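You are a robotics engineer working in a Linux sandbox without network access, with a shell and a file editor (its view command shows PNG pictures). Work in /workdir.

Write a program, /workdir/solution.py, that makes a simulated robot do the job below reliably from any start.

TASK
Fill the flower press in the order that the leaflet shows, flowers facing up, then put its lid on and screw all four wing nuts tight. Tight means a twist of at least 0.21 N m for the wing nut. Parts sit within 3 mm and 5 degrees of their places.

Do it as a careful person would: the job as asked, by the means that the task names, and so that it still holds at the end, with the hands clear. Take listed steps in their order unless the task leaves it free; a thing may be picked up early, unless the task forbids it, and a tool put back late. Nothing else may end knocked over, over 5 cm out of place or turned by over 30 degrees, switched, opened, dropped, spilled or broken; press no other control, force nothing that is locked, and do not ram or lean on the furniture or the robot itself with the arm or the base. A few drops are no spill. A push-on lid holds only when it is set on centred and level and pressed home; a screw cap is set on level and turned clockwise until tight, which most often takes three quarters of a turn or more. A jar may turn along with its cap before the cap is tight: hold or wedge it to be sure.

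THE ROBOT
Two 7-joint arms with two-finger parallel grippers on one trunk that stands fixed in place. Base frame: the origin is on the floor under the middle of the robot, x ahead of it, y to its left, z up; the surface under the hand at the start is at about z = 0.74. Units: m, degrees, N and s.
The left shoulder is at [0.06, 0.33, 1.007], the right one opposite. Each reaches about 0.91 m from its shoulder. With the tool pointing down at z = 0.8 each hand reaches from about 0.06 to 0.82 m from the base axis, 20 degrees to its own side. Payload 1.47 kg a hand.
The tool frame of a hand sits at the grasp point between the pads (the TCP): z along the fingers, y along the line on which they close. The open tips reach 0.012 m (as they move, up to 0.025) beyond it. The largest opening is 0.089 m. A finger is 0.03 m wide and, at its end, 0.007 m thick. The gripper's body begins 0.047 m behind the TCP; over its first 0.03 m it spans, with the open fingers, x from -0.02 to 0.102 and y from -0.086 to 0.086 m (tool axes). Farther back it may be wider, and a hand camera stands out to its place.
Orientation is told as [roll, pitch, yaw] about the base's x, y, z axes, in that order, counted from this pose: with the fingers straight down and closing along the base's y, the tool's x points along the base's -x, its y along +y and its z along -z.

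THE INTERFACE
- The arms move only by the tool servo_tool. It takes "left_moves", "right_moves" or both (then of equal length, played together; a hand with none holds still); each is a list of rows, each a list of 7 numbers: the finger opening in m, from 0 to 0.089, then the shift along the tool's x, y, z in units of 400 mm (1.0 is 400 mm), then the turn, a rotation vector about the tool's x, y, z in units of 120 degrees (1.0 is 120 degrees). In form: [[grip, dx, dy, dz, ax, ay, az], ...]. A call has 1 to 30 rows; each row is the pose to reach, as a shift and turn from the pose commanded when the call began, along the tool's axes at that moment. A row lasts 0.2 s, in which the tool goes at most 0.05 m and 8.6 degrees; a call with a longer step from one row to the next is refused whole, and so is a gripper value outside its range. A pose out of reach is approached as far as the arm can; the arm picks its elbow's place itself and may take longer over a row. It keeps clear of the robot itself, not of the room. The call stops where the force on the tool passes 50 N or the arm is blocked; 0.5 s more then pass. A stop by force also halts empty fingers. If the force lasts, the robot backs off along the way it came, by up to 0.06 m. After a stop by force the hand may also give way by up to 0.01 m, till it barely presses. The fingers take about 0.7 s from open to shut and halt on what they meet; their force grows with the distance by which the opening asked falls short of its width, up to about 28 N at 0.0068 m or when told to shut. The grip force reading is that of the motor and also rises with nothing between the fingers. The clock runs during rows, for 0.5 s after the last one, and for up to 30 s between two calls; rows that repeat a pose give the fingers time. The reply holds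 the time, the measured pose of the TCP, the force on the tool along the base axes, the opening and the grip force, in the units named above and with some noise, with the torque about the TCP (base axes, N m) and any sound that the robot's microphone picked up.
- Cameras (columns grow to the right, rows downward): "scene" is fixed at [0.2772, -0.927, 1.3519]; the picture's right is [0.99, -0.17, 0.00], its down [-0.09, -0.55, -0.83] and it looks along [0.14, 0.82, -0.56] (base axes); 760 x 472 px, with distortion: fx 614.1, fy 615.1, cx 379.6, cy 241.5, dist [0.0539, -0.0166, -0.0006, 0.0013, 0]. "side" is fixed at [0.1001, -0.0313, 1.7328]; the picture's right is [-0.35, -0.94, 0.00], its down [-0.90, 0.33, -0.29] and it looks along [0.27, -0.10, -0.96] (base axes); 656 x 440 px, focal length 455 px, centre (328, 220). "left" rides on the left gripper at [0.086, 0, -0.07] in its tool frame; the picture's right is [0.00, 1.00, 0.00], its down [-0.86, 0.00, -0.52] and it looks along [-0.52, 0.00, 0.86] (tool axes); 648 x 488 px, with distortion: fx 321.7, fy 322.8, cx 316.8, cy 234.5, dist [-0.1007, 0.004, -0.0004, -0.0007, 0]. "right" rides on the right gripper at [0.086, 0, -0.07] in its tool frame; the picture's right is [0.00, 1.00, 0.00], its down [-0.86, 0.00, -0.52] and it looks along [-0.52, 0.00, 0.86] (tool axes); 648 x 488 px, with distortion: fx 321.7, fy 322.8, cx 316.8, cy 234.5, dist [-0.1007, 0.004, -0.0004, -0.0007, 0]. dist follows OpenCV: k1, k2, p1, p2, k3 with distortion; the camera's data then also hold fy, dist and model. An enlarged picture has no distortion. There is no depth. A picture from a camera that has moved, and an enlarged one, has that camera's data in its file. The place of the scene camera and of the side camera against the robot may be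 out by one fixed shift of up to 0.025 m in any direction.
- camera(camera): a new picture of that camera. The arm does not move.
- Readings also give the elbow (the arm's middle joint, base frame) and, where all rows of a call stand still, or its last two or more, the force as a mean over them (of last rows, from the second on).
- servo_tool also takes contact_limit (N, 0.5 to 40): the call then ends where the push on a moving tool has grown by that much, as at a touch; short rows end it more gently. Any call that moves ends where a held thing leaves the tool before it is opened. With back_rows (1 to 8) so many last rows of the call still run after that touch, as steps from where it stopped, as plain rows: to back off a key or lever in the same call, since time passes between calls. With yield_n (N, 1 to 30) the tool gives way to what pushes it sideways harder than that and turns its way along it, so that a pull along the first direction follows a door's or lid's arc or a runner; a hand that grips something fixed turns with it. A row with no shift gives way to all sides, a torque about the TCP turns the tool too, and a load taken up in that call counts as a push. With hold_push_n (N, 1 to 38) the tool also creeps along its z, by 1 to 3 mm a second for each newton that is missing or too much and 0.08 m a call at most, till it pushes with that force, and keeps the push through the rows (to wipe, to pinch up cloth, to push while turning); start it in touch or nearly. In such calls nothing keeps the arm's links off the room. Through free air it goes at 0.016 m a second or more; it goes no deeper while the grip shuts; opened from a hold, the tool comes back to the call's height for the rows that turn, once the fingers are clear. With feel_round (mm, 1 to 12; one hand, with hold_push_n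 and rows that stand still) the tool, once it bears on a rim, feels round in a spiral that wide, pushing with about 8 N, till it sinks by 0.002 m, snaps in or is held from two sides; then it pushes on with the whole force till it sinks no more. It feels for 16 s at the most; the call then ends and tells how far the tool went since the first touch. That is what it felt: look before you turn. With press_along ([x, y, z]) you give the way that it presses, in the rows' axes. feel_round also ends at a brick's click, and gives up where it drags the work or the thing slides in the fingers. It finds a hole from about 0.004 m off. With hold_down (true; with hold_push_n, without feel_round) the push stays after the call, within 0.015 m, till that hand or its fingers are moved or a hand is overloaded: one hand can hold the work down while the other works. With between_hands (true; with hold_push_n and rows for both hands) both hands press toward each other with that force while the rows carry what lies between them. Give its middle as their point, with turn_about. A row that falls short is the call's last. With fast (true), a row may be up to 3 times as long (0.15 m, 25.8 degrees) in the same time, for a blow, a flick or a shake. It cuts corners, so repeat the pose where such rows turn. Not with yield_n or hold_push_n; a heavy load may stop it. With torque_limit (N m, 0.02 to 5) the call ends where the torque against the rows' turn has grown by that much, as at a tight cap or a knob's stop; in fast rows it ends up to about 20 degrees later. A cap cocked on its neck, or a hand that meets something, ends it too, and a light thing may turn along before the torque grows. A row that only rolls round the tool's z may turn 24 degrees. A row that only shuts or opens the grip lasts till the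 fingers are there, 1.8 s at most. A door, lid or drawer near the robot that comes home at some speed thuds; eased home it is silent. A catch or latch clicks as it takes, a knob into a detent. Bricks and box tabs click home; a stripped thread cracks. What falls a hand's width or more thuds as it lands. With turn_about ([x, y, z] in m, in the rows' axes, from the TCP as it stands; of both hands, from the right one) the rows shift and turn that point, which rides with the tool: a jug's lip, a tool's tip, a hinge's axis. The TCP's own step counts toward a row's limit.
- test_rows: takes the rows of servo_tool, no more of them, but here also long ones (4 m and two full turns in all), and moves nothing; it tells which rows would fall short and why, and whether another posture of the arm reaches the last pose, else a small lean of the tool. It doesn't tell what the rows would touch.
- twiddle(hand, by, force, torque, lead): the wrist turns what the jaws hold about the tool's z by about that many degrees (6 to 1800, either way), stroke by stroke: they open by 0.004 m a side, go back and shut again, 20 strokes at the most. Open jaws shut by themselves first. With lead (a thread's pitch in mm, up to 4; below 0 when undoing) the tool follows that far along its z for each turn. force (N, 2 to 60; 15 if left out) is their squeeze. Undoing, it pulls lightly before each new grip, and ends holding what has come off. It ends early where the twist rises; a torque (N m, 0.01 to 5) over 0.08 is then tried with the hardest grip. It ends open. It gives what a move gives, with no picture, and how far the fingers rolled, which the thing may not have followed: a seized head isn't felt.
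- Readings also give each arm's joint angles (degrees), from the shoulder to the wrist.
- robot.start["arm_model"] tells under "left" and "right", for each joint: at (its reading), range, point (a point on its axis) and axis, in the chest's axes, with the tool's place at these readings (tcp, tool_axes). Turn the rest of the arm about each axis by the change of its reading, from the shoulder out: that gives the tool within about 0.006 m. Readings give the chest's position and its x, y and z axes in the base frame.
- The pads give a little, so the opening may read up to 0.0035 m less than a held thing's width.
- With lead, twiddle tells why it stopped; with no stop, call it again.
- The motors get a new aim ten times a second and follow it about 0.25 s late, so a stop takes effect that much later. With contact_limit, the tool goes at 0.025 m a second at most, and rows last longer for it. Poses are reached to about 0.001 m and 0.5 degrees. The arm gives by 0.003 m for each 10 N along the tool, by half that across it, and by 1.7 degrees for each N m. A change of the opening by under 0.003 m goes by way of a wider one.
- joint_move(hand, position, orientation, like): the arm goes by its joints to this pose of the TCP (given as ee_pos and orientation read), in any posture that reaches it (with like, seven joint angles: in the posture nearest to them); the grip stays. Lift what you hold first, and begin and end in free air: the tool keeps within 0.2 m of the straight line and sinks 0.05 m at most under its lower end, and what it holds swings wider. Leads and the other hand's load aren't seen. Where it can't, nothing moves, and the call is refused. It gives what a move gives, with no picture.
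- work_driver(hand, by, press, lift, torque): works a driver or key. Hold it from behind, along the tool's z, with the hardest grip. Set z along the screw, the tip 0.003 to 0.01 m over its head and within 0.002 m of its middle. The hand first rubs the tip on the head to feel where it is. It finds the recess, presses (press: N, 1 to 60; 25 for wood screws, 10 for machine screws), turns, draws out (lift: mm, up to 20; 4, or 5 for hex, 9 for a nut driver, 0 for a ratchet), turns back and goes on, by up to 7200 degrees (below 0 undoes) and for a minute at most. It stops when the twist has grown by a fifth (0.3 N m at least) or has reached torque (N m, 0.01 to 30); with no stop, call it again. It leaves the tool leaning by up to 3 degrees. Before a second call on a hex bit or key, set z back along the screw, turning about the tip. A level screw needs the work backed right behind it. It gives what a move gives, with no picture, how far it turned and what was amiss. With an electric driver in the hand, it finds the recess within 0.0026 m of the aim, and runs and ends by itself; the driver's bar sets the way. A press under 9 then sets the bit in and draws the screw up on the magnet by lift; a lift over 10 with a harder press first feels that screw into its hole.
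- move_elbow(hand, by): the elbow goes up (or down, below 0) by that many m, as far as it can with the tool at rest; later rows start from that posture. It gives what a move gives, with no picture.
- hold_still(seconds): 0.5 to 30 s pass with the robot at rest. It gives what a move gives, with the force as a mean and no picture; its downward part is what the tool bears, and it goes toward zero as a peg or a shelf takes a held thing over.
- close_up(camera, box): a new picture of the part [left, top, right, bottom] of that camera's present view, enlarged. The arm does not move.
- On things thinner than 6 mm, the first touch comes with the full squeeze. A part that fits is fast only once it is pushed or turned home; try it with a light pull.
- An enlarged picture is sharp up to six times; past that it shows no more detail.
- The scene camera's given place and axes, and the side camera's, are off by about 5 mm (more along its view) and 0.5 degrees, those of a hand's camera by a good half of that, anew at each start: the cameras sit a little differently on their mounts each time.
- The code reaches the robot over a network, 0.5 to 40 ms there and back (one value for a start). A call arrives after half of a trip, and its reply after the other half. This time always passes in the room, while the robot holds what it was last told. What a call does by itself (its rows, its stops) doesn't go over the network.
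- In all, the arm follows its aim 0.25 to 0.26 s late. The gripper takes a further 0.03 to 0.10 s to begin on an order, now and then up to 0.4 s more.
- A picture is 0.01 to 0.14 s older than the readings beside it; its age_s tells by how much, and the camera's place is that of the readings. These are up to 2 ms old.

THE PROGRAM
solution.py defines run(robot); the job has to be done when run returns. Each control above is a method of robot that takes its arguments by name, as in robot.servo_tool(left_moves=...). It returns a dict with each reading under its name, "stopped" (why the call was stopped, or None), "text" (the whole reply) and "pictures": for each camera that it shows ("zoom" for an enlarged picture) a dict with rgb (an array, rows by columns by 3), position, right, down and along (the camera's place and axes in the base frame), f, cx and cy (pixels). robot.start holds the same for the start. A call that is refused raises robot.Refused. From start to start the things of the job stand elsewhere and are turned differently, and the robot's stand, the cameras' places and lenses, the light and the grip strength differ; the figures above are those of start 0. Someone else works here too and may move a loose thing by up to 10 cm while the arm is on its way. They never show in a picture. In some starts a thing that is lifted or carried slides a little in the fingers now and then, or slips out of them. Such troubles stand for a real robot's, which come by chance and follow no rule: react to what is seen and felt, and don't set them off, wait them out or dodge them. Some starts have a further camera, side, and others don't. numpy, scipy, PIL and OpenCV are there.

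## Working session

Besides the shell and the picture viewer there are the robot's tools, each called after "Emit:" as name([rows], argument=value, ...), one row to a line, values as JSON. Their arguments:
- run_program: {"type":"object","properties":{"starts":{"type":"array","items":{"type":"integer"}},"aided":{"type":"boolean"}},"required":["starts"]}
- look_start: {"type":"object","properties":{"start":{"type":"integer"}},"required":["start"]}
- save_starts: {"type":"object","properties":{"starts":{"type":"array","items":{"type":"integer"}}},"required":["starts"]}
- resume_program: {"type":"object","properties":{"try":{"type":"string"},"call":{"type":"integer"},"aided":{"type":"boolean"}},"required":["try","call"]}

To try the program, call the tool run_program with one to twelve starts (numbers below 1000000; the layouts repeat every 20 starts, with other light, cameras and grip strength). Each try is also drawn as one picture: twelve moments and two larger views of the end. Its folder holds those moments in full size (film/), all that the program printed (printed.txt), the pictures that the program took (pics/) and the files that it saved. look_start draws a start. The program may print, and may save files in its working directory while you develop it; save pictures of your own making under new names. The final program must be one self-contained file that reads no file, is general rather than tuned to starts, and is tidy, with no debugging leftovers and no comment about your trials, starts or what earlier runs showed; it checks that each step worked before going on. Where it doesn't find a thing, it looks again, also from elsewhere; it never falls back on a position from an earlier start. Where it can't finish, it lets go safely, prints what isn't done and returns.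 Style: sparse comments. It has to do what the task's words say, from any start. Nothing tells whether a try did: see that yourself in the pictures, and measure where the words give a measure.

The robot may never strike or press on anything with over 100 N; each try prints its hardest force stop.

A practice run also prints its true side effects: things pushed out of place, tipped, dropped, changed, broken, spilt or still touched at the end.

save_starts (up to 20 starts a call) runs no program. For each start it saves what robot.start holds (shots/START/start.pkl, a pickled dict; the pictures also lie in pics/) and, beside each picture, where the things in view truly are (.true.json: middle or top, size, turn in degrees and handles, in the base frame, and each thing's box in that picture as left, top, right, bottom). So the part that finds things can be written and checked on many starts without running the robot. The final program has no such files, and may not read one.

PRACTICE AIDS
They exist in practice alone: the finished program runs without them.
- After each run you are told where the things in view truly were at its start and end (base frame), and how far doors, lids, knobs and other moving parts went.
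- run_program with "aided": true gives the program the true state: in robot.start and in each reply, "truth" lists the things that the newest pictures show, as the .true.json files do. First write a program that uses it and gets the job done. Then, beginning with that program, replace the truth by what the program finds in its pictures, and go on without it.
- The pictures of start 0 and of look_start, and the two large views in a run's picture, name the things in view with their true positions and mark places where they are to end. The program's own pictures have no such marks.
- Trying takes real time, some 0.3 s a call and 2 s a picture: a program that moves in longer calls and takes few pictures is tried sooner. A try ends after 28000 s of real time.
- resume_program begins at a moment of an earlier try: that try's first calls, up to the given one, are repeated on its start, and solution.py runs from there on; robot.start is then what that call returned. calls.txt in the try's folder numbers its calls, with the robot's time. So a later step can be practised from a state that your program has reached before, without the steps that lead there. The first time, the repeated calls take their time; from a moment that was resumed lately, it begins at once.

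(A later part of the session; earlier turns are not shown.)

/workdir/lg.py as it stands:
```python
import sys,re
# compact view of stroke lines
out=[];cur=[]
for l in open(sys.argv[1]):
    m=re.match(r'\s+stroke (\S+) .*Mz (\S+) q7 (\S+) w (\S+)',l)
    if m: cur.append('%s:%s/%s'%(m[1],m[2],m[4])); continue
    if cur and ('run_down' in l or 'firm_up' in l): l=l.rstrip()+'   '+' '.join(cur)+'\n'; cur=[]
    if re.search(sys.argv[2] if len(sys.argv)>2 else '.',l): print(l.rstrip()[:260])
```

Emit:
run_program(starts=[61,64,67,68,69,70,72,73,74,76,79,83], aided=true)

```text
start 61: the program ran to its end; ended at 272 s after 132 calls; force stops 0; side effects: none; picture: runs/025_start61/film.png
truly, at the start (base frame, m): corrugated card middle [0.51, 0.24, 0.808], turned -90.0 degrees; pansy blotter middle [0.664, -0.26, 0.808], turned -90.0 degrees; corrugated card middle [0.585, 0.24, 0.808], turned -90.0 degrees; fern blotter middle [0.589, -0.4, 0.808], turned -90.0 degrees; corrugated card middle [0.66, 0.24, 0.808], turned -90.0 degrees; marigold blotter middle [0.514, -0.275, 0.808], turned -90.0 degrees; flower press lid middle [0.65, 0.083, 0.76], turned -90.0 degrees; wing nut middle [0.54, 0.308, 0.756], turned -47.0 degrees; wing nut middle [0.759, 0.092, 0.756], turned -175.0 degrees; wing nut middle [0.731, -0.151, 0.756], turned 39.0 degrees; wing nut middle [0.515, 0.035, 0.756], turned -75.0 degrees; flower press drawing board middle [0.62, -0.085, 0.75], turned -90.0 degrees; flower press base middle [0.63, -0.085, 0.768], turned -90.0 degrees
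truly, at the end (base frame, m): corrugated card middle [0.51, 0.24, 0.808], turned -90.0 degrees; pansy blotter middle [0.63, -0.086, 0.761], turned -91.0 degrees; corrugated card middle [0.629, -0.086, 0.763], turned -91.0 degrees; fern blotter middle [0.598, -0.294, 0.756], turned -106.0 degrees; corrugated card middle [0.631, -0.087, 0.758], turned -91.0 degrees; marigold blotter middle [0.515, -0.275, 0.808], turned -90.0 degrees; flower press lid middle [0.65, 0.083, 0.76], turned -90.0 degrees; wing nut middle [0.54, 0.308, 0.756], turned -47.0 degrees; wing nut middle [0.759, 0.092, 0.756], turned -175.0 degrees; wing nut middle [0.731, -0.151, 0.756], turned 39.0 degrees; wing nut middle [0.515, 0.035, 0.756], turned -75.0 degrees; flower press base middle [0.63, -0.085, 0.768], turned -90.0 degrees; flower press drawing board middle [0.62, -0.085, 0.75], turned -90.0 degrees; flower press leaflet middle [0.921, -0.109, 0.873], turned -93.0 degrees
Not done: the right arm did not get through: stopped in row 11 (right hand): the held thing left the tool; the commanded pose is now the measured one

start 64: the program ran to its end; ended at 711 s after 334 calls; force stops 0; side effects: none; picture: runs/025_start64/film.png
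truly, at the start (base frame, m): corrugated card middle [0.46, 0.19, 0.808], turned -90.0 degrees; pansy blotter middle [0.615, -0.31, 0.808], turned -90.0 degrees; corrugated card middle [0.535, 0.19, 0.808], turned -90.0 degrees; fern blotter middle [0.54, -0.45, 0.808], turned -90.0 degrees; corrugated card middle [0.61, 0.19, 0.808], turned -90.0 degrees; marigold blotter middle [0.465, -0.325, 0.808], turned -90.0 degrees; flower press lid middle [0.485, 0.029, 0.76], turned 82.0 degrees; wing nut middle [0.699, 0.143, 0.756], turned -58.0 degrees; wing nut middle [0.713, -0.199, 0.756], turned 38.0 degrees; wing nut middle [0.595, 0.024, 0.756], turned -87.0 degrees; wing nut middle [0.425, -0.428, 0.756], turned 157.0 degrees; flower press base middle [0.58, -0.135, 0.768], turned -90.0 degrees; flower press drawing board middle [0.57, -0.135, 0.75], turned -90.0 degrees
truly, at the end (base frame, m): corrugated card middle [0.579, -0.139, 0.768], turned -90.0 degrees; pansy blotter middle [0.579, -0.139, 0.761], turned -90.0 degrees; corrugated card middle [0.58, -0.138, 0.763], turned -90.0 degrees; fern blotter middle [0.578, -0.138, 0.766], turned -90.0 degrees; corrugated card middle [0.579, -0.139, 0.758], turned -90.0 degrees; marigold blotter middle [0.579, -0.138, 0.771], turned -90.0 degrees; flower press lid middle [0.579, -0.138, 0.784], turned 90.0 degrees; wing nut middle [0.526, -0.19, 0.79], turned -123.0 degrees; wing nut middle [0.712, -0.2, 0.756], turned 38.0 degrees; wing nut middle [0.632, -0.084, 0.79], turned -29.0 degrees; wing nut middle [0.424, -0.43, 0.756], turned 157.0 degrees; flower press base middle [0.579, -0.137, 0.768], turned -90.0 degrees; flower press drawing board middle [0.569, -0.137, 0.75], turned -90.0 degrees; flower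 press leaflet middle [0.856, -0.055, 0.873], turned -86.0 degrees
Not done: the right hand does not hold what it should

start 67: the program ran to its end; ended at 729 s after 351 calls; force stops 0; side effects: none; picture: runs/025_start67/film.png
truly, at the start (base frame, m): corrugated card middle [0.36, 0.29, 0.808], turned -90.0 degrees; pansy blotter middle [0.514, -0.21, 0.808], turned -90.0 degrees; corrugated card middle [0.435, 0.29, 0.808], turned -90.0 degrees; fern blotter middle [0.439, -0.35, 0.808], turned -90.0 degrees; corrugated card middle [0.51, 0.29, 0.808], turned -90.0 degrees; marigold blotter middle [0.364, -0.225, 0.808], turned -90.0 degrees; flower press lid middle [0.5, 0.133, 0.76], turned -90.0 degrees; wing nut middle [0.573, -0.067, 0.756], turned -81.0 degrees; wing nut middle [0.359, 0.153, 0.756], turned 71.0 degrees; wing nut middle [0.393, 0.09, 0.756], turned -135.0 degrees; wing nut middle [0.306, 0.215, 0.746], turned 96.0 degrees; flower press base middle [0.48, -0.035, 0.768], turned -90.0 degrees; flower press drawing board middle [0.47, -0.035, 0.75], turned -90.0 degrees; flower press leaflet middle [0.787, -0.02, 0.873], turned -84.0 degrees
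truly, at the end (base frame, m): corrugated card middle [0.477, -0.04, 0.768], turned -90.0 degrees; pansy blotter middle [0.477, -0.039, 0.761], turned -91.0 degrees; corrugated card middle [0.478, -0.04, 0.763], turned -91.0 degrees; fern blotter middle [0.477, -0.039, 0.766], turned -90.0 degrees; corrugated card middle [0.477, -0.041, 0.758], turned -90.0 degrees; marigold blotter middle [0.476, -0.039, 0.771], turned -90.0 degrees; flower press lid middle [0.477, -0.039, 0.784], turned -90.0 degrees; wing nut middle [0.571, -0.071, 0.756], turned -81.0 degrees; wing nut middle [0.53, 0.013, 0.791], turned -85.0 degrees; wing nut middle [0.424, -0.092, 0.79], turned 74.0 degrees; wing nut middle [0.306, 0.215, 0.746], turned 96.0 degrees; flower press base middle [0.477, -0.039, 0.768], turned -90.0 degrees; flower press drawing board middle [0.467, -0.039, 0.75], turned -90.0 degrees; flower press leaflet middle [0.787, -0.02, 0.873], turned -84.0 degrees
Not done: the right hand does not hold what it should

start 68: the program ran to its end; ended at 1016 s after 515 calls; force stops 0; side effects: none; picture: runs/025_start68/film.png
truly, at the start (base frame, m): corrugated card middle [0.36, 0.19, 0.808], turned -90.0 degrees; pansy blotter middle [0.514, -0.31, 0.808], turned -90.0 degrees; corrugated card middle [0.435, 0.19, 0.808], turned -90.0 degrees; fern blotter middle [0.439, -0.45, 0.808], turned -90.0 degrees; corrugated card middle [0.51, 0.19, 0.808], turned -90.0 degrees; marigold blotter middle [0.364, -0.325, 0.808], turned -90.0 degrees; flower press lid middle [0.5, 0.033, 0.76], turned -90.0 degrees; wing nut middle [0.365, -0.01, 0.756], turned 85.0 degrees; wing nut middle [0.298, 0.085, 0.745], turned 101.0 degrees; wing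 nut middle [0.566, -0.272, 0.756], turned -139.0 degrees; wing nut middle [0.473, -0.52, 0.756], turned -65.0 degrees; flower press base middle [0.48, -0.135, 0.768], turned -90.0 degrees; flower press drawing board middle [0.47, -0.135, 0.75], turned -90.0 degrees; flower press leaflet middle [0.77, -0.085, 0.873], turned -95.0 degrees
truly, at the end (base frame, m): corrugated card middle [0.478, -0.14, 0.768], turned -91.0 degrees; pansy blotter middle [0.476, -0.138, 0.761], turned -90.0 degrees; corrugated card middle [0.478, -0.14, 0.763], turned -91.0 degrees; fern blotter middle [0.478, -0.138, 0.766], turned -90.0 degrees; corrugated card middle [0.478, -0.14, 0.758], turned -90.0 degrees; marigold blotter middle [0.478, -0.14, 0.771], turned -91.0 degrees; flower press lid middle [0.489, -0.034, 0.783], turned -90.0 degrees; wing nut middle [0.544, 0.041, 0.754], turned 13.0 degrees; wing nut middle [0.523, 0.043, 0.753], turned -124.0 degrees; wing nut middle [0.424, -0.191, 0.79], turned -119.0 degrees; wing nut middle [0.53, -0.077, 0.804], turned 166.0 degrees; flower press base middle [0.477, -0.138, 0.768], turned -90.0 degrees; flower press drawing board middle [0.468, -0.138, 0.75], turned -90.0 degrees; flower press leaflet middle [0.77, -0.085, 0.873], turned -95.0 degrees
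Not done: no nut is seen where one was expected

start 69: the program ran to its end; ended at 719 s after 388 calls; force stops 0; side effects: none; picture: runs/025_start69/film.png
truly, at the start (base frame, m): corrugated card middle [0.31, 0.24, 0.808], turned -90.0 degrees; pansy blotter middle [0.464, -0.26, 0.808], turned -90.0 degrees; corrugated card middle [0.385, 0.24, 0.808], turned -90.0 degrees; fern blotter middle [0.389, -0.4, 0.808], turned -90.0 degrees; corrugated card middle [0.46, 0.24, 0.808], turned -90.0 degrees; marigold blotter middle [0.314, -0.275, 0.808], turned -90.0 degrees; flower press lid middle [0.45, 0.083, 0.76], turned -90.0 degrees; wing nut middle [0.348, 0.018, 0.756], turned -133.0 degrees; wing nut middle [0.252, 0.229, 0.745], turned -100.0 degrees; wing nut middle [0.32, 0.134, 0.756], turned 158.0 degrees; wing nut middle [0.351, -0.327, 0.756], turned -168.0 degrees; flower press base middle [0.43, -0.085, 0.768], turned -90.0 degrees; flower press drawing board middle [0.42, -0.085, 0.75], turned -90.0 degrees; flower press leaflet middle [0.719, -0.169, 0.873], turned -98.0 degrees
truly, at the end (base frame, m): corrugated card middle [0.428, -0.087, 0.768], turned -90.0 degrees; pansy blotter middle [0.428, -0.083, 0.761], turned -89.0 degrees; corrugated card middle [0.427, -0.085, 0.763], turned -91.0 degrees; fern blotter middle [0.428, -0.083, 0.766], turned -91.0 degrees; corrugated card middle [0.428, -0.085, 0.758], turned -90.0 degrees; marigold blotter middle [0.429, -0.083, 0.77], turned -90.0 degrees; flower press lid middle [0.428, -0.086, 0.784], turned -90.0 degrees; wing nut middle [0.376, -0.138, 0.795], turned -8.0 degrees; wing nut middle [0.376, -0.136, 0.809], turned -9.0 degrees; wing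 nut middle [0.336, 0.038, 0.756], turned -136.0 degrees; wing nut middle [0.369, -0.175, 0.756], turned -40.0 degrees; flower press base middle [0.429, -0.085, 0.768], turned -90.0 degrees; flower press drawing board middle [0.419, -0.086, 0.75], turned -90.0 degrees; flower press leaflet middle [0.719, -0.169, 0.873], turned -98.0 degrees
Not done: the right arm did not get through: stopped in row 15 (right hand): the held thing left the tool; the commanded pose is now the measured one

start 70: the program ran to its end; ended at 295 s after 142 calls; force stops 0; side effects: none; picture: runs/025_start70/film.png
truly, at the start (base frame, m): corrugated card middle [0.51, 0.14, 0.808], turned -90.0 degrees; pansy blotter middle [0.665, -0.36, 0.808], turned -90.0 degrees; corrugated card middle [0.585, 0.14, 0.808], turned -90.0 degrees; fern blotter middle [0.59, -0.5, 0.808], turned -90.0 degrees; corrugated card middle [0.66, 0.14, 0.808], turned -90.0 degrees; marigold blotter middle [0.515, -0.375, 0.808], turned -90.0 degrees; flower press lid middle [0.69, -0.019, 0.76], turned 99.0 degrees; wing nut middle [0.701, -0.302, 0.756], turned -156.0 degrees; wing nut middle [0.557, -0.341, 0.756], turned -37.0 degrees; wing nut middle [0.448, -0.105, 0.748], turned -153.0 degrees; wing nut middle [0.565, -0.286, 0.756], turned 71.0 degrees
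truly, at the end (base frame, m): corrugated card middle [0.51, 0.14, 0.808], turned -90.0 degrees; pansy blotter middle [0.629, -0.185, 0.761], turned -91.0 degrees; corrugated card middle [0.63, -0.185, 0.763], turned -90.0 degrees; fern blotter middle [0.614, -0.194, 0.779], turned -88.0 degrees; corrugated card middle [0.629, -0.186, 0.758], turned -91.0 degrees; marigold blotter middle [0.515, -0.375, 0.808], turned -90.0 degrees; flower press lid middle [0.69, -0.019, 0.76], turned 99.0 degrees; wing nut middle [0.701, -0.302, 0.756], turned -156.0 degrees; wing nut middle [0.557, -0.341, 0.756], turned -37.0 degrees; wing nut middle [0.448, -0.105, 0.748], turned -153.0 degrees; wing nut middle [0.565, -0.286, 0.756], turned 71.0 degrees; flower press base middle [0.629, -0.185, 0.768], turned -90.0 degrees; flower press drawing board middle [0.62, -0.185, 0.75], turned -90.0 degrees; flower press leaflet middle [0.919, -0.105, 0.873], turned -86.0 degrees
Not done: the right arm did not get through: out of reach

start 72: the program ran to its end; ended at 895 s after 408 calls; force stops 0; side effects: none; picture: runs/025_start72/film.png
truly, at the start (base frame, m): corrugated card middle [0.41, 0.29, 0.808], turned -90.0 degrees; pansy blotter middle [0.564, -0.21, 0.808], turned -90.0 degrees; corrugated card middle [0.485, 0.29, 0.808], turned -90.0 degrees; fern blotter middle [0.489, -0.35, 0.808], turned -90.0 degrees; corrugated card middle [0.56, 0.29, 0.808], turned -90.0 degrees; marigold blotter middle [0.414, -0.225, 0.808], turned -90.0 degrees; flower press lid middle [0.55, 0.133, 0.76], turned -90.0 degrees; wing nut middle [0.459, -0.131, 0.756], turned -52.0 degrees; wing nut middle [0.592, 0.24, 0.756], turned -115.0 degrees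; wing nut middle [0.399, -0.31, 0.756], turned -7.0 degrees; wing nut middle [0.346, -0.218, 0.748], turned -24.0 degrees; flower press base middle [0.53, -0.035, 0.768], turned -90.0 degrees; flower press drawing board middle [0.52, -0.035, 0.75], turned -90.0 degrees
truly, at the end (base frame, m): corrugated card middle [0.532, -0.037, 0.768], turned -89.0 degrees; pansy blotter middle [0.532, -0.036, 0.761], turned -89.0 degrees; corrugated card middle [0.532, -0.036, 0.763], turned -91.0 degrees; fern blotter middle [0.532, -0.036, 0.766], turned -90.0 degrees; corrugated card middle [0.531, -0.037, 0.758], turned -89.0 degrees; marigold blotter middle [0.532, -0.036, 0.771], turned -89.0 degrees; flower press lid middle [0.53, -0.037, 0.784], turned -90.0 degrees; wing nut middle [0.583, 0.017, 0.79], turned -106.0 degrees; wing nut middle [0.478, -0.09, 0.79], turned -110.0 degrees; wing nut middle [0.584, -0.089, 0.79], turned -115.0 degrees; wing nut middle [0.477, 0.016, 0.79], turned -7.0 degrees; flower press base middle [0.53, -0.036, 0.768], turned -90.0 degrees; flower press drawing board middle [0.52, -0.036, 0.75], turned -90.0 degrees; flower press leaflet middle [0.819, 0.065, 0.873], turned -89.0 degrees
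Not done: the right hand does not hold what it should

start 73: the program ran to its end; ended at 1424 s after 708 calls; force stops 0; side effects: none; picture: runs/025_start73/film.png
truly, at the start (base frame, m): corrugated card middle [0.46, 0.24, 0.808], turned -90.0 degrees; pansy blotter middle [0.614, -0.26, 0.808], turned -90.0 degrees; corrugated card middle [0.535, 0.24, 0.808], turned -90.0 degrees; fern blotter middle [0.539, -0.4, 0.808], turned -90.0 degrees; corrugated card middle [0.61, 0.24, 0.808], turned -90.0 degrees; marigold blotter middle [0.464, -0.275, 0.808], turned -90.0 degrees; flower press lid middle [0.6, 0.083, 0.76], turned -90.0 degrees; wing nut middle [0.705, 0.047, 0.756], turned -6.0 degrees; wing nut middle [0.486, -0.108, 0.756], turned -145.0 degrees; wing nut middle [0.579, -0.281, 0.756], turned 151.0 degrees; wing nut middle [0.411, -0.267, 0.748], turned -118.0 degrees; flower press base middle [0.58, -0.085, 0.768], turned -90.0 degrees; flower press drawing board middle [0.57, -0.085, 0.75], turned -90.0 degrees; flower press leaflet middle [0.852, -0.144, 0.873], turned -94.0 degrees
truly, at the end (base frame, m): corrugated card middle [0.522, -0.031, 0.773], turned -160.0 degrees; pansy blotter middle [0.523, -0.031, 0.766], turned -160.0 degrees; corrugated card middle [0.523, -0.032, 0.768], turned -161.0 degrees; fern blotter middle [0.523, -0.031, 0.771], turned -160.0 degrees; corrugated card middle [0.521, -0.032, 0.763], turned -161.0 degrees; marigold blotter middle [0.522, -0.031, 0.776], turned -160.0 degrees; flower press lid middle [0.523, -0.032, 0.789], turned -161.0 degrees; wing nut middle [0.555, 0.035, 0.801], turned -7.0 degrees; wing nut middle [0.456, -0.001, 0.799], turned -8.0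 degrees; wing nut middle [0.591, -0.064, 0.791], turned -2.0 degrees; wing nut middle [0.492, -0.101, 0.794], turned 169.0 degrees; flower press base middle [0.523, -0.032, 0.773], turned -160.0 degrees; flower press drawing board middle [0.569, -0.085, 0.75], turned -90.0 degrees; flower press leaflet middle [0.852, -0.144, 0.873], turned -94.0 degrees
Not done: no nut is seen where one was expected

start 74: the program ran to its end; ended at 998 s after 448 calls; force stops 0; side effects: none; picture: runs/025_start74/film.png
truly, at the start (base frame, m): corrugated card middle [0.51, 0.19, 0.808], turned -90.0 degrees; pansy blotter middle [0.665, -0.31, 0.808], turned -90.0 degrees; corrugated card middle [0.585, 0.19, 0.808], turned -90.0 degrees; fern blotter middle [0.59, -0.45, 0.808], turned -90.0 degrees; corrugated card middle [0.66, 0.19, 0.808], turned -90.0 degrees; marigold blotter middle [0.515, -0.325, 0.808], turned -90.0 degrees; flower press lid middle [0.621, 0.038, 0.76], turned 12.0 degrees; wing nut middle [0.724, -0.102, 0.756], turned -142.0 degrees; wing nut middle [0.757, -0.05, 0.756], turned -38.0 degrees; wing nut middle [0.444, -0.341, 0.748], turned 129.0 degrees; wing nut middle [0.462, 0.092, 0.749], turned 59.0 degrees; flower press base middle [0.63, -0.135, 0.768], turned -90.0 degrees; flower press drawing board middle [0.62, -0.135, 0.75], turned -90.0 degrees
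truly, at the end (base frame, m): corrugated card middle [0.621, -0.147, 0.768], turned -92.0 degrees; pansy blotter middle [0.622, -0.147, 0.761], turned -90.0 degrees; corrugated card middle [0.622, -0.148, 0.763], turned -91.0 degrees; fern blotter middle [0.621, -0.147, 0.766], turned -90.0 degrees; corrugated card middle [0.622, -0.147, 0.758], turned -90.0 degrees; marigold blotter middle [0.621, -0.147, 0.771], turned -91.0 degrees; flower press lid middle [0.622, -0.147, 0.784], turned -90.0 degrees; wing nut middle [0.569, -0.093, 0.79], turned -115.0 degrees; wing nut middle [0.675, -0.093, 0.79], turned -117.0 degrees; wing nut middle [0.675, -0.199, 0.79], turned 53.0 degrees; wing nut middle [0.569, -0.199, 0.79], turned 28.0 degrees; flower press base middle [0.622, -0.146, 0.768], turned -90.0 degrees; flower press drawing board middle [0.613, -0.146, 0.75], turned -90.0 degrees; flower press leaflet middle [0.922, -0.118, 0.873], turned -80.0 degrees
Not done: row 1 steps farther than a row can; nothing moved

start 76: the program ran to its end; ended at 1155 s after 583 calls; force stops 0; side effects: none; picture: runs/025_start76/film.png
truly, at the start (base frame, m): corrugated card middle [0.51, 0.19, 0.808], turned -90.0 degrees; pansy blotter middle [0.664, -0.31, 0.808], turned -90.0 degrees; corrugated card middle [0.585, 0.19, 0.808], turned -90.0 degrees; fern blotter middle [0.589, -0.45, 0.808], turned -90.0 degrees; corrugated card middle [0.66, 0.19, 0.808], turned -90.0 degrees; marigold blotter middle [0.514, -0.325, 0.808], turned -90.0 degrees; flower press lid middle [0.65, 0.033, 0.76], turned -90.0 degrees; wing nut middle [0.757, -0.093, 0.756], turned -140.0 degrees; wing nut middle [0.742, -0.214, 0.756], turned 46.0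 degrees; wing nut middle [0.707, -0.354, 0.756], turned -116.0 degrees; wing nut middle [0.495, -0.009, 0.756], turned 111.0 degrees
truly, at the end (base frame, m): corrugated card middle [0.63, -0.134, 0.768], turned -92.0 degrees; pansy blotter middle [0.629, -0.132, 0.761], turned -91.0 degrees; corrugated card middle [0.63, -0.134, 0.763], turned -90.0 degrees; fern blotter middle [0.63, -0.134, 0.766], turned -90.0 degrees; corrugated card middle [0.628, -0.135, 0.758], turned -91.0 degrees; marigold blotter middle [0.63, -0.134, 0.771], turned -92.0 degrees; flower press lid middle [0.629, -0.135, 0.784], turned -90.0 degrees; wing nut middle [0.681, -0.188, 0.789], turned 156.0 degrees; wing nut middle [0.575, -0.187, 0.789], turned -23.0 degrees; wing nut middle [0.577, -0.081, 0.789], turned 172.0 degrees; wing nut middle [0.683, -0.082, 0.789], turned 2.0 degrees

start 79: the program ran to its end; ended at 730 s after 346 calls; force stops 0; side effects: none; picture: runs/025_start79/film.png
truly, at the start (base frame, m): corrugated card middle [0.46, 0.19, 0.808], turned -90.0 degrees; pansy blotter middle [0.615, -0.31, 0.808], turned -90.0 degrees; corrugated card middle [0.535, 0.19, 0.808], turned -90.0 degrees; fern blotter middle [0.54, -0.45, 0.808], turned -90.0 degrees; corrugated card middle [0.61, 0.19, 0.808], turned -90.0 degrees; marigold blotter middle [0.465, -0.325, 0.808], turned -90.0 degrees; flower press lid middle [0.48, 0.037, 0.76], turned 77.0 degrees; wing nut middle [0.567, -0.238, 0.756], turned -63.0 degrees; wing nut middle [0.423, -0.33, 0.756], turned -137.0 degrees; wing nut middle [0.693, -0.279, 0.756], turned -88.0 degrees; wing nut middle [0.395, -0.373, 0.748], turned 136.0 degrees; flower press base middle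 [0.58, -0.135, 0.768], turned -90.0 degrees; flower press drawing board middle [0.57, -0.135, 0.75], turned -90.0 degrees
truly, at the end (base frame, m): corrugated card middle [0.576, -0.139, 0.768], turned -90.0 degrees; pansy blotter middle [0.575, -0.139, 0.761], turned -90.0 degrees; corrugated card middle [0.576, -0.139, 0.763], turned -91.0 degrees; fern blotter middle [0.575, -0.139, 0.766], turned -91.0 degrees; corrugated card middle [0.576, -0.14, 0.758], turned -91.0 degrees; marigold blotter middle [0.575, -0.139, 0.771], turned -90.0 degrees; flower press lid middle [0.577, -0.138, 0.784], turned 90.0 degrees; wing nut middle [0.629, -0.086, 0.791], turned -98.0 degrees; wing nut middle [0.42, -0.333, 0.756], turned -137.0 degrees; wing nut middle [0.523, -0.192, 0.79], turned -124.0 degrees; wing nut middle [0.395, -0.373, 0.748], turned 136.0 degrees; flower press base middle [0.576, -0.139, 0.768], turned -90.0 degrees; flower press drawing board middle [0.567, -0.138, 0.75], turned -90.0 degrees; flower press leaflet middle [0.842, -0.197, 0.873], turned -92.0 degrees
Not done: the right hand does not hold what it should

start 83: the program ran to its end; ended at 1195 s after 616 calls; force stops 0; side effects: none; picture: runs/025_start83/film.png
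truly, at the start (base frame, m): corrugated card middle [0.46, 0.09, 0.808], turned -90.0 degrees; pansy blotter middle [0.614, -0.41, 0.808], turned -90.0 degrees; corrugated card middle [0.535, 0.09, 0.808], turned -90.0 degrees; fern blotter middle [0.539, -0.55, 0.808], turned -90.0 degrees; corrugated card middle [0.61, 0.09, 0.808], turned -90.0 degrees; marigold blotter middle [0.464, -0.425, 0.808], turned -90.0 degrees; flower press lid middle [0.6, -0.067, 0.76], turned -90.0 degrees; wing nut middle [0.641, 0.084, 0.756], turned -68.0 degrees; wing nut middle [0.674, -0.386, 0.756], turned -90.0 degrees; wing nut middle [0.484, -0.312, 0.756], turned -54.0 degrees; wing nut middle [0.683, -0.231, 0.756], turned 164.0 degrees; flower press base middle [0.58, -0.235, 0.768], turned -90.0 degrees; flower press drawing board middle [0.57, -0.235, 0.75], turned -90.0 degrees
truly, at the end (base frame, m): corrugated card middle [0.58, -0.235, 0.768], turned -91.0 degrees; pansy blotter middle [0.58, -0.236, 0.761], turned -92.0 degrees; corrugated card middle [0.58, -0.235, 0.763], turned -93.0 degrees; fern blotter middle [0.581, -0.235, 0.766], turned -94.0 degrees; corrugated card middle [0.58, -0.237, 0.758], turned -91.0 degrees; marigold blotter middle [0.58, -0.234, 0.771], turned -91.0 degrees; flower press lid middle [0.58, -0.235, 0.784], turned -91.0 degrees; wing nut middle [0.526, -0.288, 0.789], turned 162.0 degrees; wing nut middle [0.633, -0.183, 0.789], turned 160.0 degrees; wing nut middle [0.632, -0.289, 0.789], turned 149.0 degrees; wing nut middle [0.527, -0.182, 0.789], turned -12.0 degrees
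```

```bash
cd /workdir; for s in 64 67; do echo == $s; python3 lg.py runs/025_start$s/log.txt | sed -n '/add_lid/,$p' | cut -c1-230; done
```

```text
== 64
#234 t467 add_lid () -> None
 #236 t471 overhead (right) -> view
     fly right t478 [-27 -18  -1 119   0  79 -57] err 1.2
     fly left t486 [-27 -18  -1 119   0  79 -58] err 0.8
  #249 t491 survey (0.02) -> None
   spots [[701, 143], [597, 23], [426, -426], [714, -198]]
     fly right t494 [-24 -18  -3 119  -1  79 -57] err 1.2
   #256 t499 fit_nut () -> (P(698.7,142.7,748.5|3.4,-3.0,122.8) 0.7731)
  #256 t499 see_nut (left [0.7011 0.143  0.7535]) -> P(698.9,142.2,747.5|0.0,0.0,122.9)
   TRUTH nut 699,143,756 y-58 t0 | nut 713,-199,756 y38 t0 | nut 595,24,756 y-87 t0 | nut 425,-428,756 y157 t0
  #256 t499 nut_plan (P(698.9,142.2,747.5|0.0,0.0,122.9) left) -> (left P(698.9,142.2,782.5|158.1,-86.1,0.0) 0.011 P(551.0,44.7,747.5|0.0,0.0,122.9))
     settle 1 [ 0.6 -0.1  0.1] [ 19  51  -4  72   3  57 -42] F [0.1 0.1 0. ]
  #261 t510 pick_nut (left P(698.9,142.2,782.5|158.1,-86.1,0.0) 0.011 P(698.9,142.2,747.5|0.0,0.0,122.9)) -> P(-0.3,0.0,35.0|0.0,-179.8,0.0)
   HELD put_nut yaw 123 tilt 0: nut -1,0,1 y-57 t2
  #264 t515 stopped in row 9 (left hand): the force on the tool changed
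  #266 t517 put_nut (left P(-0.3,0.0,35.0|0.0,-179.8,0.0) P(551.0,44.7,747.5|0.0,0.0,122.9) 0.011) -> None
     fly left t523 [-27 -18  -1 119   0  79 -58] err 0.8
   #274 t531 fit_nut () -> (P(551.5,45.0,748.7|-3.6,1.3,121.8) 0.7675)
  #274 t531 see_nut (right [0.551  0.0447 0.7555]) -> P(551.2,45.3,748.6|0.0,0.0,121.8)
   TRUTH nut 551,45,756 y-57 t0 | nut 713,-199,756 y38 t0 | nut 595,24,756 y-87 t0 | nut 425,-428,756 y157 t0
  #274 t531 nut_plan (P(551.2,45.3,748.6|0.0,0.0,121.8) right) -> (right P(551.2,45.3,782.6|157.3,-87.5,0.0) 0.011 None)
     settle 1 [-0.7 -0.1  0.1] [32 41  7 90 -6 49 99] F [-0.6  0.6  0.3]
  #279 t542 pick_nut (right P(551.2,45.3,782.6|157.3,-87.5,0.0) 0.011 P(551.2,45.3,748.6|0.0,0.0,121.8)) -> P(0.3,-0.0,34.1|0.0,-179.9,0.0)
 #279 t542 take_nut () -> (P(0.3,-0.0,34.1|0.0,-179.9,0.0) P(551.2,45.3,748.6|0.0,0.0,121.8))
   HELD start_nut yaw 122 tilt 0: nut 0,-1,0 y-58 t1
     settle 1 [-0.  -0.6 -0. ] [ -24   20   42  122  -20   44 -126] F [-0.2  0.7 -0.3]
  #283 t552 stopped in row 8 (right hand): the force on the tool changed
     press z 821.0 -> 821.0 xy [ 0.5283 -0.1872] F [-1.  -0.1 -0.8] [-2.8 -0.7  5.5] M [-0.02  0.01  0.01]
     press z 821.0 -> 820.2 xy [ 0.5282 -0.1878] F [-2.8 -0.7  5.5] [-1.2 -0.8  4.3] M [-0.05  0.01  0.04]
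 #285 t558 start_nut (P(0.3,-0.0,34.1|0.0,-179.9,0.0) [ 0.5277 -0.1876  0.7886]) -> True
#287 t560 seat_nut ((-1 -1)) -> None
#299 t610 run_down ((-1 -1) 1440) -> None   180:0.0/2.8 180:0.04/2.8 180:0.0/2.8 180:-0.02/2.8 180:0.01/2.8 180:0.04/2.8 180:-0.04/2.8 180:-0.02/2.8
 #301 t615 overhead (right) -> view
   #305 t620 fit_nut () -> (P(595.9,23.9,749.0|-2.5,1.8,91.4) 0.7651)
  #305 t620 see_nut (right [0.5965 0.0225 0.7535]) -> P(595.9,24.3,748.6|0.0,0.0,91.4)
   TRUTH nut 527,-189,790 y-123 t0 | nut 713,-199,756 y38 t0 | nut 595,24,756 y-87 t0 | nut 425,-428,756 y157 t0
  #305 t620 nut_plan (P(595.9,24.3,748.6|0.0,0.0,91.4) right) -> (right P(595.9,24.3,782.6|128.9,-125.7,0.0) 0.011 None)
     settle 2 [-0.4 -0.3 -0.3] [ 43  46 -14  82  12  54 115] F [-0.1  0.4  0.3]
  #311 t633 pick_nut (right P(595.9,24.3,782.6|128.9,-125.7,0.0) 0.011 P(595.9,24.3,748.6|0.0,0.0,91.4)) -> P(-0.2,-0.0,33.8|-0.0,-179.9,-0.0)
 #311 t633 take_nut () -> (P(-0.2,-0.0,33.8|-0.0,-179.9,-0.0) P(595.9,24.3,748.6|0.0,0.0,91.4))
   HELD start_nut yaw 92 tilt 0: nut -1,0,-1 y-88 t1
     settle 1 [-0.5 -0.1  0.2] [   2   42   28   86  -22   58 -127] F [0.  0.4 0.3]
  #316 t644 stopped in row 8 (right hand): the force on the tool changed
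     press z 820.8 -> 820.8 xy [ 0.6332 -0.0814] F [-2.   2.6  0.2] [-3.3  0.9  3.5] M [0.03 0.07 0.03]
     press z 820.8 -> 819.9 xy [ 0.6338 -0.0826] F [-3.3  0.9  3.5] [-1.9 -0.2  4.9] M [-0.01  0.09  0.03]
 #318 t650 start_nut (P(-0.2,-0.0,33.8|-0.0,-179.9,-0.0) [ 0.6336 -0.0825  0.7886]) -> True
#320 t653 seat_nut ((1 1)) -> None
TROUBLE in run_down the right hand does not hold what it should q [-26 -18  -1 119   0  79 -58] [ 38  40 -19  87  16  54 130]   180:0.02/2.5 180:0.05/2.5 180:0.03/2.5 180:-0.01/2.5 180:0.05/2.5 180:0.04/2.5 179:0.04/2.5
#334 t710 let_go () -> None
END t710 real 1181 calls 334
== 67
#265 t519 add_lid () -> None
 #267 t524 overhead (right) -> view
     fly right t530 [-27 -18  -1 119   0  80 -58] err 1.7
     fly left t543 [-26 -18  -1 119   0  79 -58] err 1.0
  #281 t548 survey (0.02) -> None
   spots [[394, 89], [359, 152], [312, 215], [573, -66]]
   #285 t554 fit_nut () -> (P(393.1,90.1,748.8|-0.2,2.6,45.8) 0.8014)
  #285 t554 see_nut (right [0.3943 0.0891 0.7536]) -> P(393.4,90.3,748.5|0.0,0.0,45.8)
   TRUTH nut 573,-67,756 y-81 t0 | nut 359,153,756 y71 t0 | nut 393,90,756 y-135 t0 | nut 306,215,746 y96 t90
  #285 t554 nut_plan (P(393.4,90.3,748.5|0.0,0.0,45.8) right) -> (right P(393.4,90.3,782.5|165.8,70.1,0.0) 0.011 None)
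     settle 2 [ 0.6 -0.2 -0.5] [ 30  30  23 112 -17  41  17] F [ 0.   0.4 -0.5]
  #291 t564 pick_nut (right P(393.4,90.3,782.5|165.8,70.1,0.0) 0.011 P(393.4,90.3,748.5|0.0,0.0,45.8)) -> P(-0.3,-0.0,33.5|-180.0,0.0,0.0)
 #291 t564 take_nut () -> (P(-0.3,-0.0,33.5|-180.0,0.0,0.0) P(393.4,90.3,748.5|0.0,0.0,45.8))
   HELD start_nut yaw 46 tilt 0: nut 0,0,0 y-134 t1
     settle 4 [-0.4  0.1 -0.1] [  -5    9   38  135   -9   38 -134] F [-0.2 -0.2  0.3]
  #298 t575 stopped in row 7 (right hand): the force on the tool changed
     press z 820.1 -> 820.1 xy [ 0.4267 -0.0875] F [ 0.3  0.1 -0.4] [ 2.2 -0.8  1.6] M [-0.03  0.02  0.  ]
     press z 820.1 -> 819.2 xy [ 0.4268 -0.0871] F [ 2.2 -0.8  1.6] [ 1.1 -1.8  3.7] M [-0.08  0.02  0.05]
 #300 t582 start_nut (P(-0.3,-0.0,33.5|-180.0,0.0,0.0) [ 0.4268 -0.0873  0.7885]) -> True
#302 t584 seat_nut ((-1 -1)) -> None
#316 t639 run_down ((-1 -1) 1440) -> None   180:0.02/2.9 180:0.03/2.9 180:0.05/2.9 180:0.06/2.9 180:0.03/2.9 180:0.04/2.9 180:0.03/2.9 179:0.03/2.9
 #318 t644 overhead (right) -> view
   #322 t650 fit_nut () -> (P(358.9,153.0,748.8|-1.4,2.6,71.5) 0.7762)
  #322 t650 see_nut (right [0.3595 0.1522 0.7536]) -> P(359.1,153.4,748.5|0.0,0.0,71.6)
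   TRUTH nut 572,-67,756 y-81 t0 | nut 358,153,756 y71 t0 | nut 426,-89,790 y74 t0 | nut 306,215,746 y96 t90
  #322 t650 nut_plan (P(359.1,153.4,748.5|0.0,0.0,71.6) right) -> (right P(359.1,153.4,782.5|146.0,105.3,0.0) 0.011 None)
     settle 2 [ 0.8 -0.1  0.1] [ 62  32  -4 105   3  43 -15] F [-0.2  0.2  0.3]
  #328 t660 pick_nut (right P(359.1,153.4,782.5|146.0,105.3,0.0) 0.011 P(359.1,153.4,748.5|0.0,0.0,71.6)) -> P(-0.1,-0.0,34.1|180.0,0.0,-0.0)
 #328 t660 take_nut () -> (P(-0.1,-0.0,34.1|180.0,0.0,-0.0) P(359.1,153.4,748.5|0.0,0.0,71.6))
   HELD start_nut yaw 71 tilt 0: nut -1,0,0 y71 t1
     settle 1 [ 0.2  0.2 -0.7] [  30   32    7   98   -5   51 -137] F [-0.9  0.2 -0.2]
  #332 t667 stopped in row 8 (right hand): the force on the tool changed
     press z 820.7 -> 820.7 xy [0.5323 0.018 ] F [ 0.1 -0.6  1. ] [ 0.3 -1.   2.8] M [-0.02  0.02  0.02]
     press z 820.7 -> 820.0 xy [0.5325 0.0179] F [ 0.3 -1.   2.8] [-0.7 -1.7  5.2] M [-0.04 -0.01  0.08]
 #334 t673 start_nut (P(-0.1,-0.0,34.1|180.0,0.0,-0.0) [0.5321 0.0174 0.7885]) -> True
#337 t678 seat_nut ((1 1)) -> None
TROUBLE in run_down the right hand does not hold what it should q [-26 -18  -1 119   0  79 -58] [ 66  37 -36  99  26  52 123]   180:-0.01/2.7 180:0.03/2.7 180:-0.01/2.7 180:0.02/2.7 179:0.03/2.7
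#351 t729 let_go () -> None
END t729 real 1185 calls 351
```

```bash
cd /workdir; for s in 64 67; do echo == $s; grep -n "stroke\|TROUBLE\|stopped\|start_nut (" runs/025_start$s/log.txt | tail -20 | cut -c1-200; done; tail -12 runs/025_start67/calls.txt | cut -c1-300
```

```text
== 64
124:  #283 t552 stopped in row 8 (right hand): the force on the tool changed 
127: #285 t558 start_nut (P(0.3,-0.0,34.1|0.0,-179.9,0.0) [ 0.5277 -0.1876  0.7886]) -> True
129:        stroke 180 [ 528.1 -187.2  820.5] F [-0.3  0.3  1. ] Mz 0.0 q7 138.8 w 2.8
130:        stroke 180 [ 528.3 -187.3  819.4] F [1.  3.4 0.9] Mz 0.04 q7 138.7 w 2.8
131:        stroke 180 [ 527.7 -187.3  820.2] F [-0.4  0.  -0.9] Mz 0.0 q7 139.2 w 2.8
132:        stroke 180 [ 528.1 -187.   819.1] F [-0.2  0.5  1. ] Mz -0.02 q7 138.7 w 2.8
133:        stroke 180 [ 527.8 -187.4  819.2] F [ 0.4  2.5 -0.5] Mz 0.01 q7 138.9 w 2.8
134:        stroke 180 [ 528.  -187.9  818.6] F [ 0.8  0.3 -0.1] Mz 0.04 q7 138.8 w 2.8
135:        stroke 180 [ 528.1 -187.6  818.6] F [ 0.3 -0.1  0.8] Mz -0.04 q7 138.2 w 2.8
136:        stroke 180 [ 527.9 -187.   818.2] F [ 1.6  2.5 -0.3] Mz -0.02 q7 138.9 w 2.8
148:  #316 t644 stopped in row 8 (right hand): the force on the tool changed 
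151: #318 t650 start_nut (P(-0.2,-0.0,33.8|-0.0,-179.9,-0.0) [ 0.6336 -0.0825  0.7886]) -> True
153:        stroke 180 [633.4 -80.9 820.9] F [1.4 3.2 0.3] Mz 0.02 q7 130.0 w 2.5
154:        stroke 180 [633.7 -81.2 820.8] F [0.9 3.5 0.2] Mz 0.05 q7 130.4 w 2.5
155:        stroke 180 [633.6 -80.5 820.1] F [1.7 3.5 0.3] Mz 0.03 q7 130.7 w 2.5
156:        stroke 180 [634.1 -81.  819.7] F [1.4 2.6 0.1] Mz -0.01 q7 130.8 w 2.5
157:        stroke 180 [633.9 -80.5 819.9] F [ 1.5  4.6 -1.1] Mz 0.05 q7 130.8 w 2.5
158:        stroke 180 [634.4 -80.2 820.1] F [0.8 5.6 0.5] Mz 0.04 q7 131.1 w 2.5
159:        stroke 179 [634.8 -78.9 819.9] F [ 5.6  7.7 -0.3] Mz 0.04 q7 130.5 w 2.5
160:TROUBLE in run_down the right hand does not hold what it should q [-26 -18  -1 119   0  79 -58] [ 38  40 -19  87  16  54 130]
== 67
5:  #25 t52 stopped in row 10 (right hand): the force on the tool change 
10:  #42 t91 stopped in row 10 (left hand): the force on the tool changed 
112:  #298 t575 stopped in row 7 (right hand): the force on the tool changed 
115: #300 t582 start_nut (P(-0.3,-0.0,33.5|-180.0,0.0,0.0) [ 0.4268 -0.0873  0.7885]) -> True
117:        stroke 180 [427.7 -86.8 822.6] F [ 3.3  5.8 -1. ] Mz 0.02 q7 141.4 w 2.9
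118:        stroke 180 [427.5 -87.2 821.4] F [ 1.7  5.2 -0.2] Mz 0.03 q7 141.3 w 2.9
119:        stroke 180 [427.  -87.1 821.4] F [ 3.4  3.9 -0.1] Mz 0.05 q7 141.5 w 2.9
120:        stroke 180 [426.5 -88.2 820.8] F [5.1 4.7 0. ] Mz 0.06 q7 141.3 w 2.9
121:        stroke 180 [427.  -87.9 819.8] F [2.1 2.6 1. ] Mz 0.03 q7 141.0 w 2.9
122:        stroke 180 [426.8 -87.8 819.4] F [2.  2.2 0.2] Mz 0.04 q7 140.9 w 2.9
123:        stroke 180 [426.8 -87.5 818.4] F [1.6 3.6 0.2] Mz 0.03 q7 141.2 w 2.9
124:        stroke 179 [426.7 -87.8 818. ] F [1.4 2.  1. ] Mz 0.03 q7 140.0 w 2.9
136:  #332 t667 stopped in row 8 (right hand): the force on the tool changed 
139: #334 t673 start_nut (P(-0.1,-0.0,34.1|180.0,0.0,-0.0) [0.5321 0.0174 0.7885]) -> True
141:        stroke 180 [533.2  18.6 822.4] F [2.7 4.8 0.3] Mz -0.01 q7 122.9 w 2.7
142:        stroke 180 [532.6  18.5 821.9] F [2.2 5.  0.5] Mz 0.03 q7 123.0 w 2.7
143:        stroke 180 [533.   19.5 821.5] F [2.9 5.  1. ] Mz -0.01 q7 123.3 w 2.7
144:        stroke 180 [532.9  19.6 822.4] F [5.  9.4 1.1] Mz 0.02 q7 123.0 w 2.7
145:        stroke 179 [532.8  19.3 821.4] F [ 6.1 10.7  3.2] Mz 0.03 q7 122.9 w 2.7
146:TROUBLE in run_down the right hand does not hold what it should q [-26 -18  -1 119   0  79 -58] [ 66  37 -36  99  26  52 123]
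340 686.1 s servo_tool
341 692.3 s servo_tool
342 698.4 s servo_tool
343 704.6 s servo_tool
344 706.6 s hold_still
345 713.9 s servo_tool
346 716.0 s hold_still
347 722.1 s servo_tool
348 724.1 s hold_still
349 725.5 s servo_tool
350 727.0 s servo_tool
351 729.0 s hold_still
```

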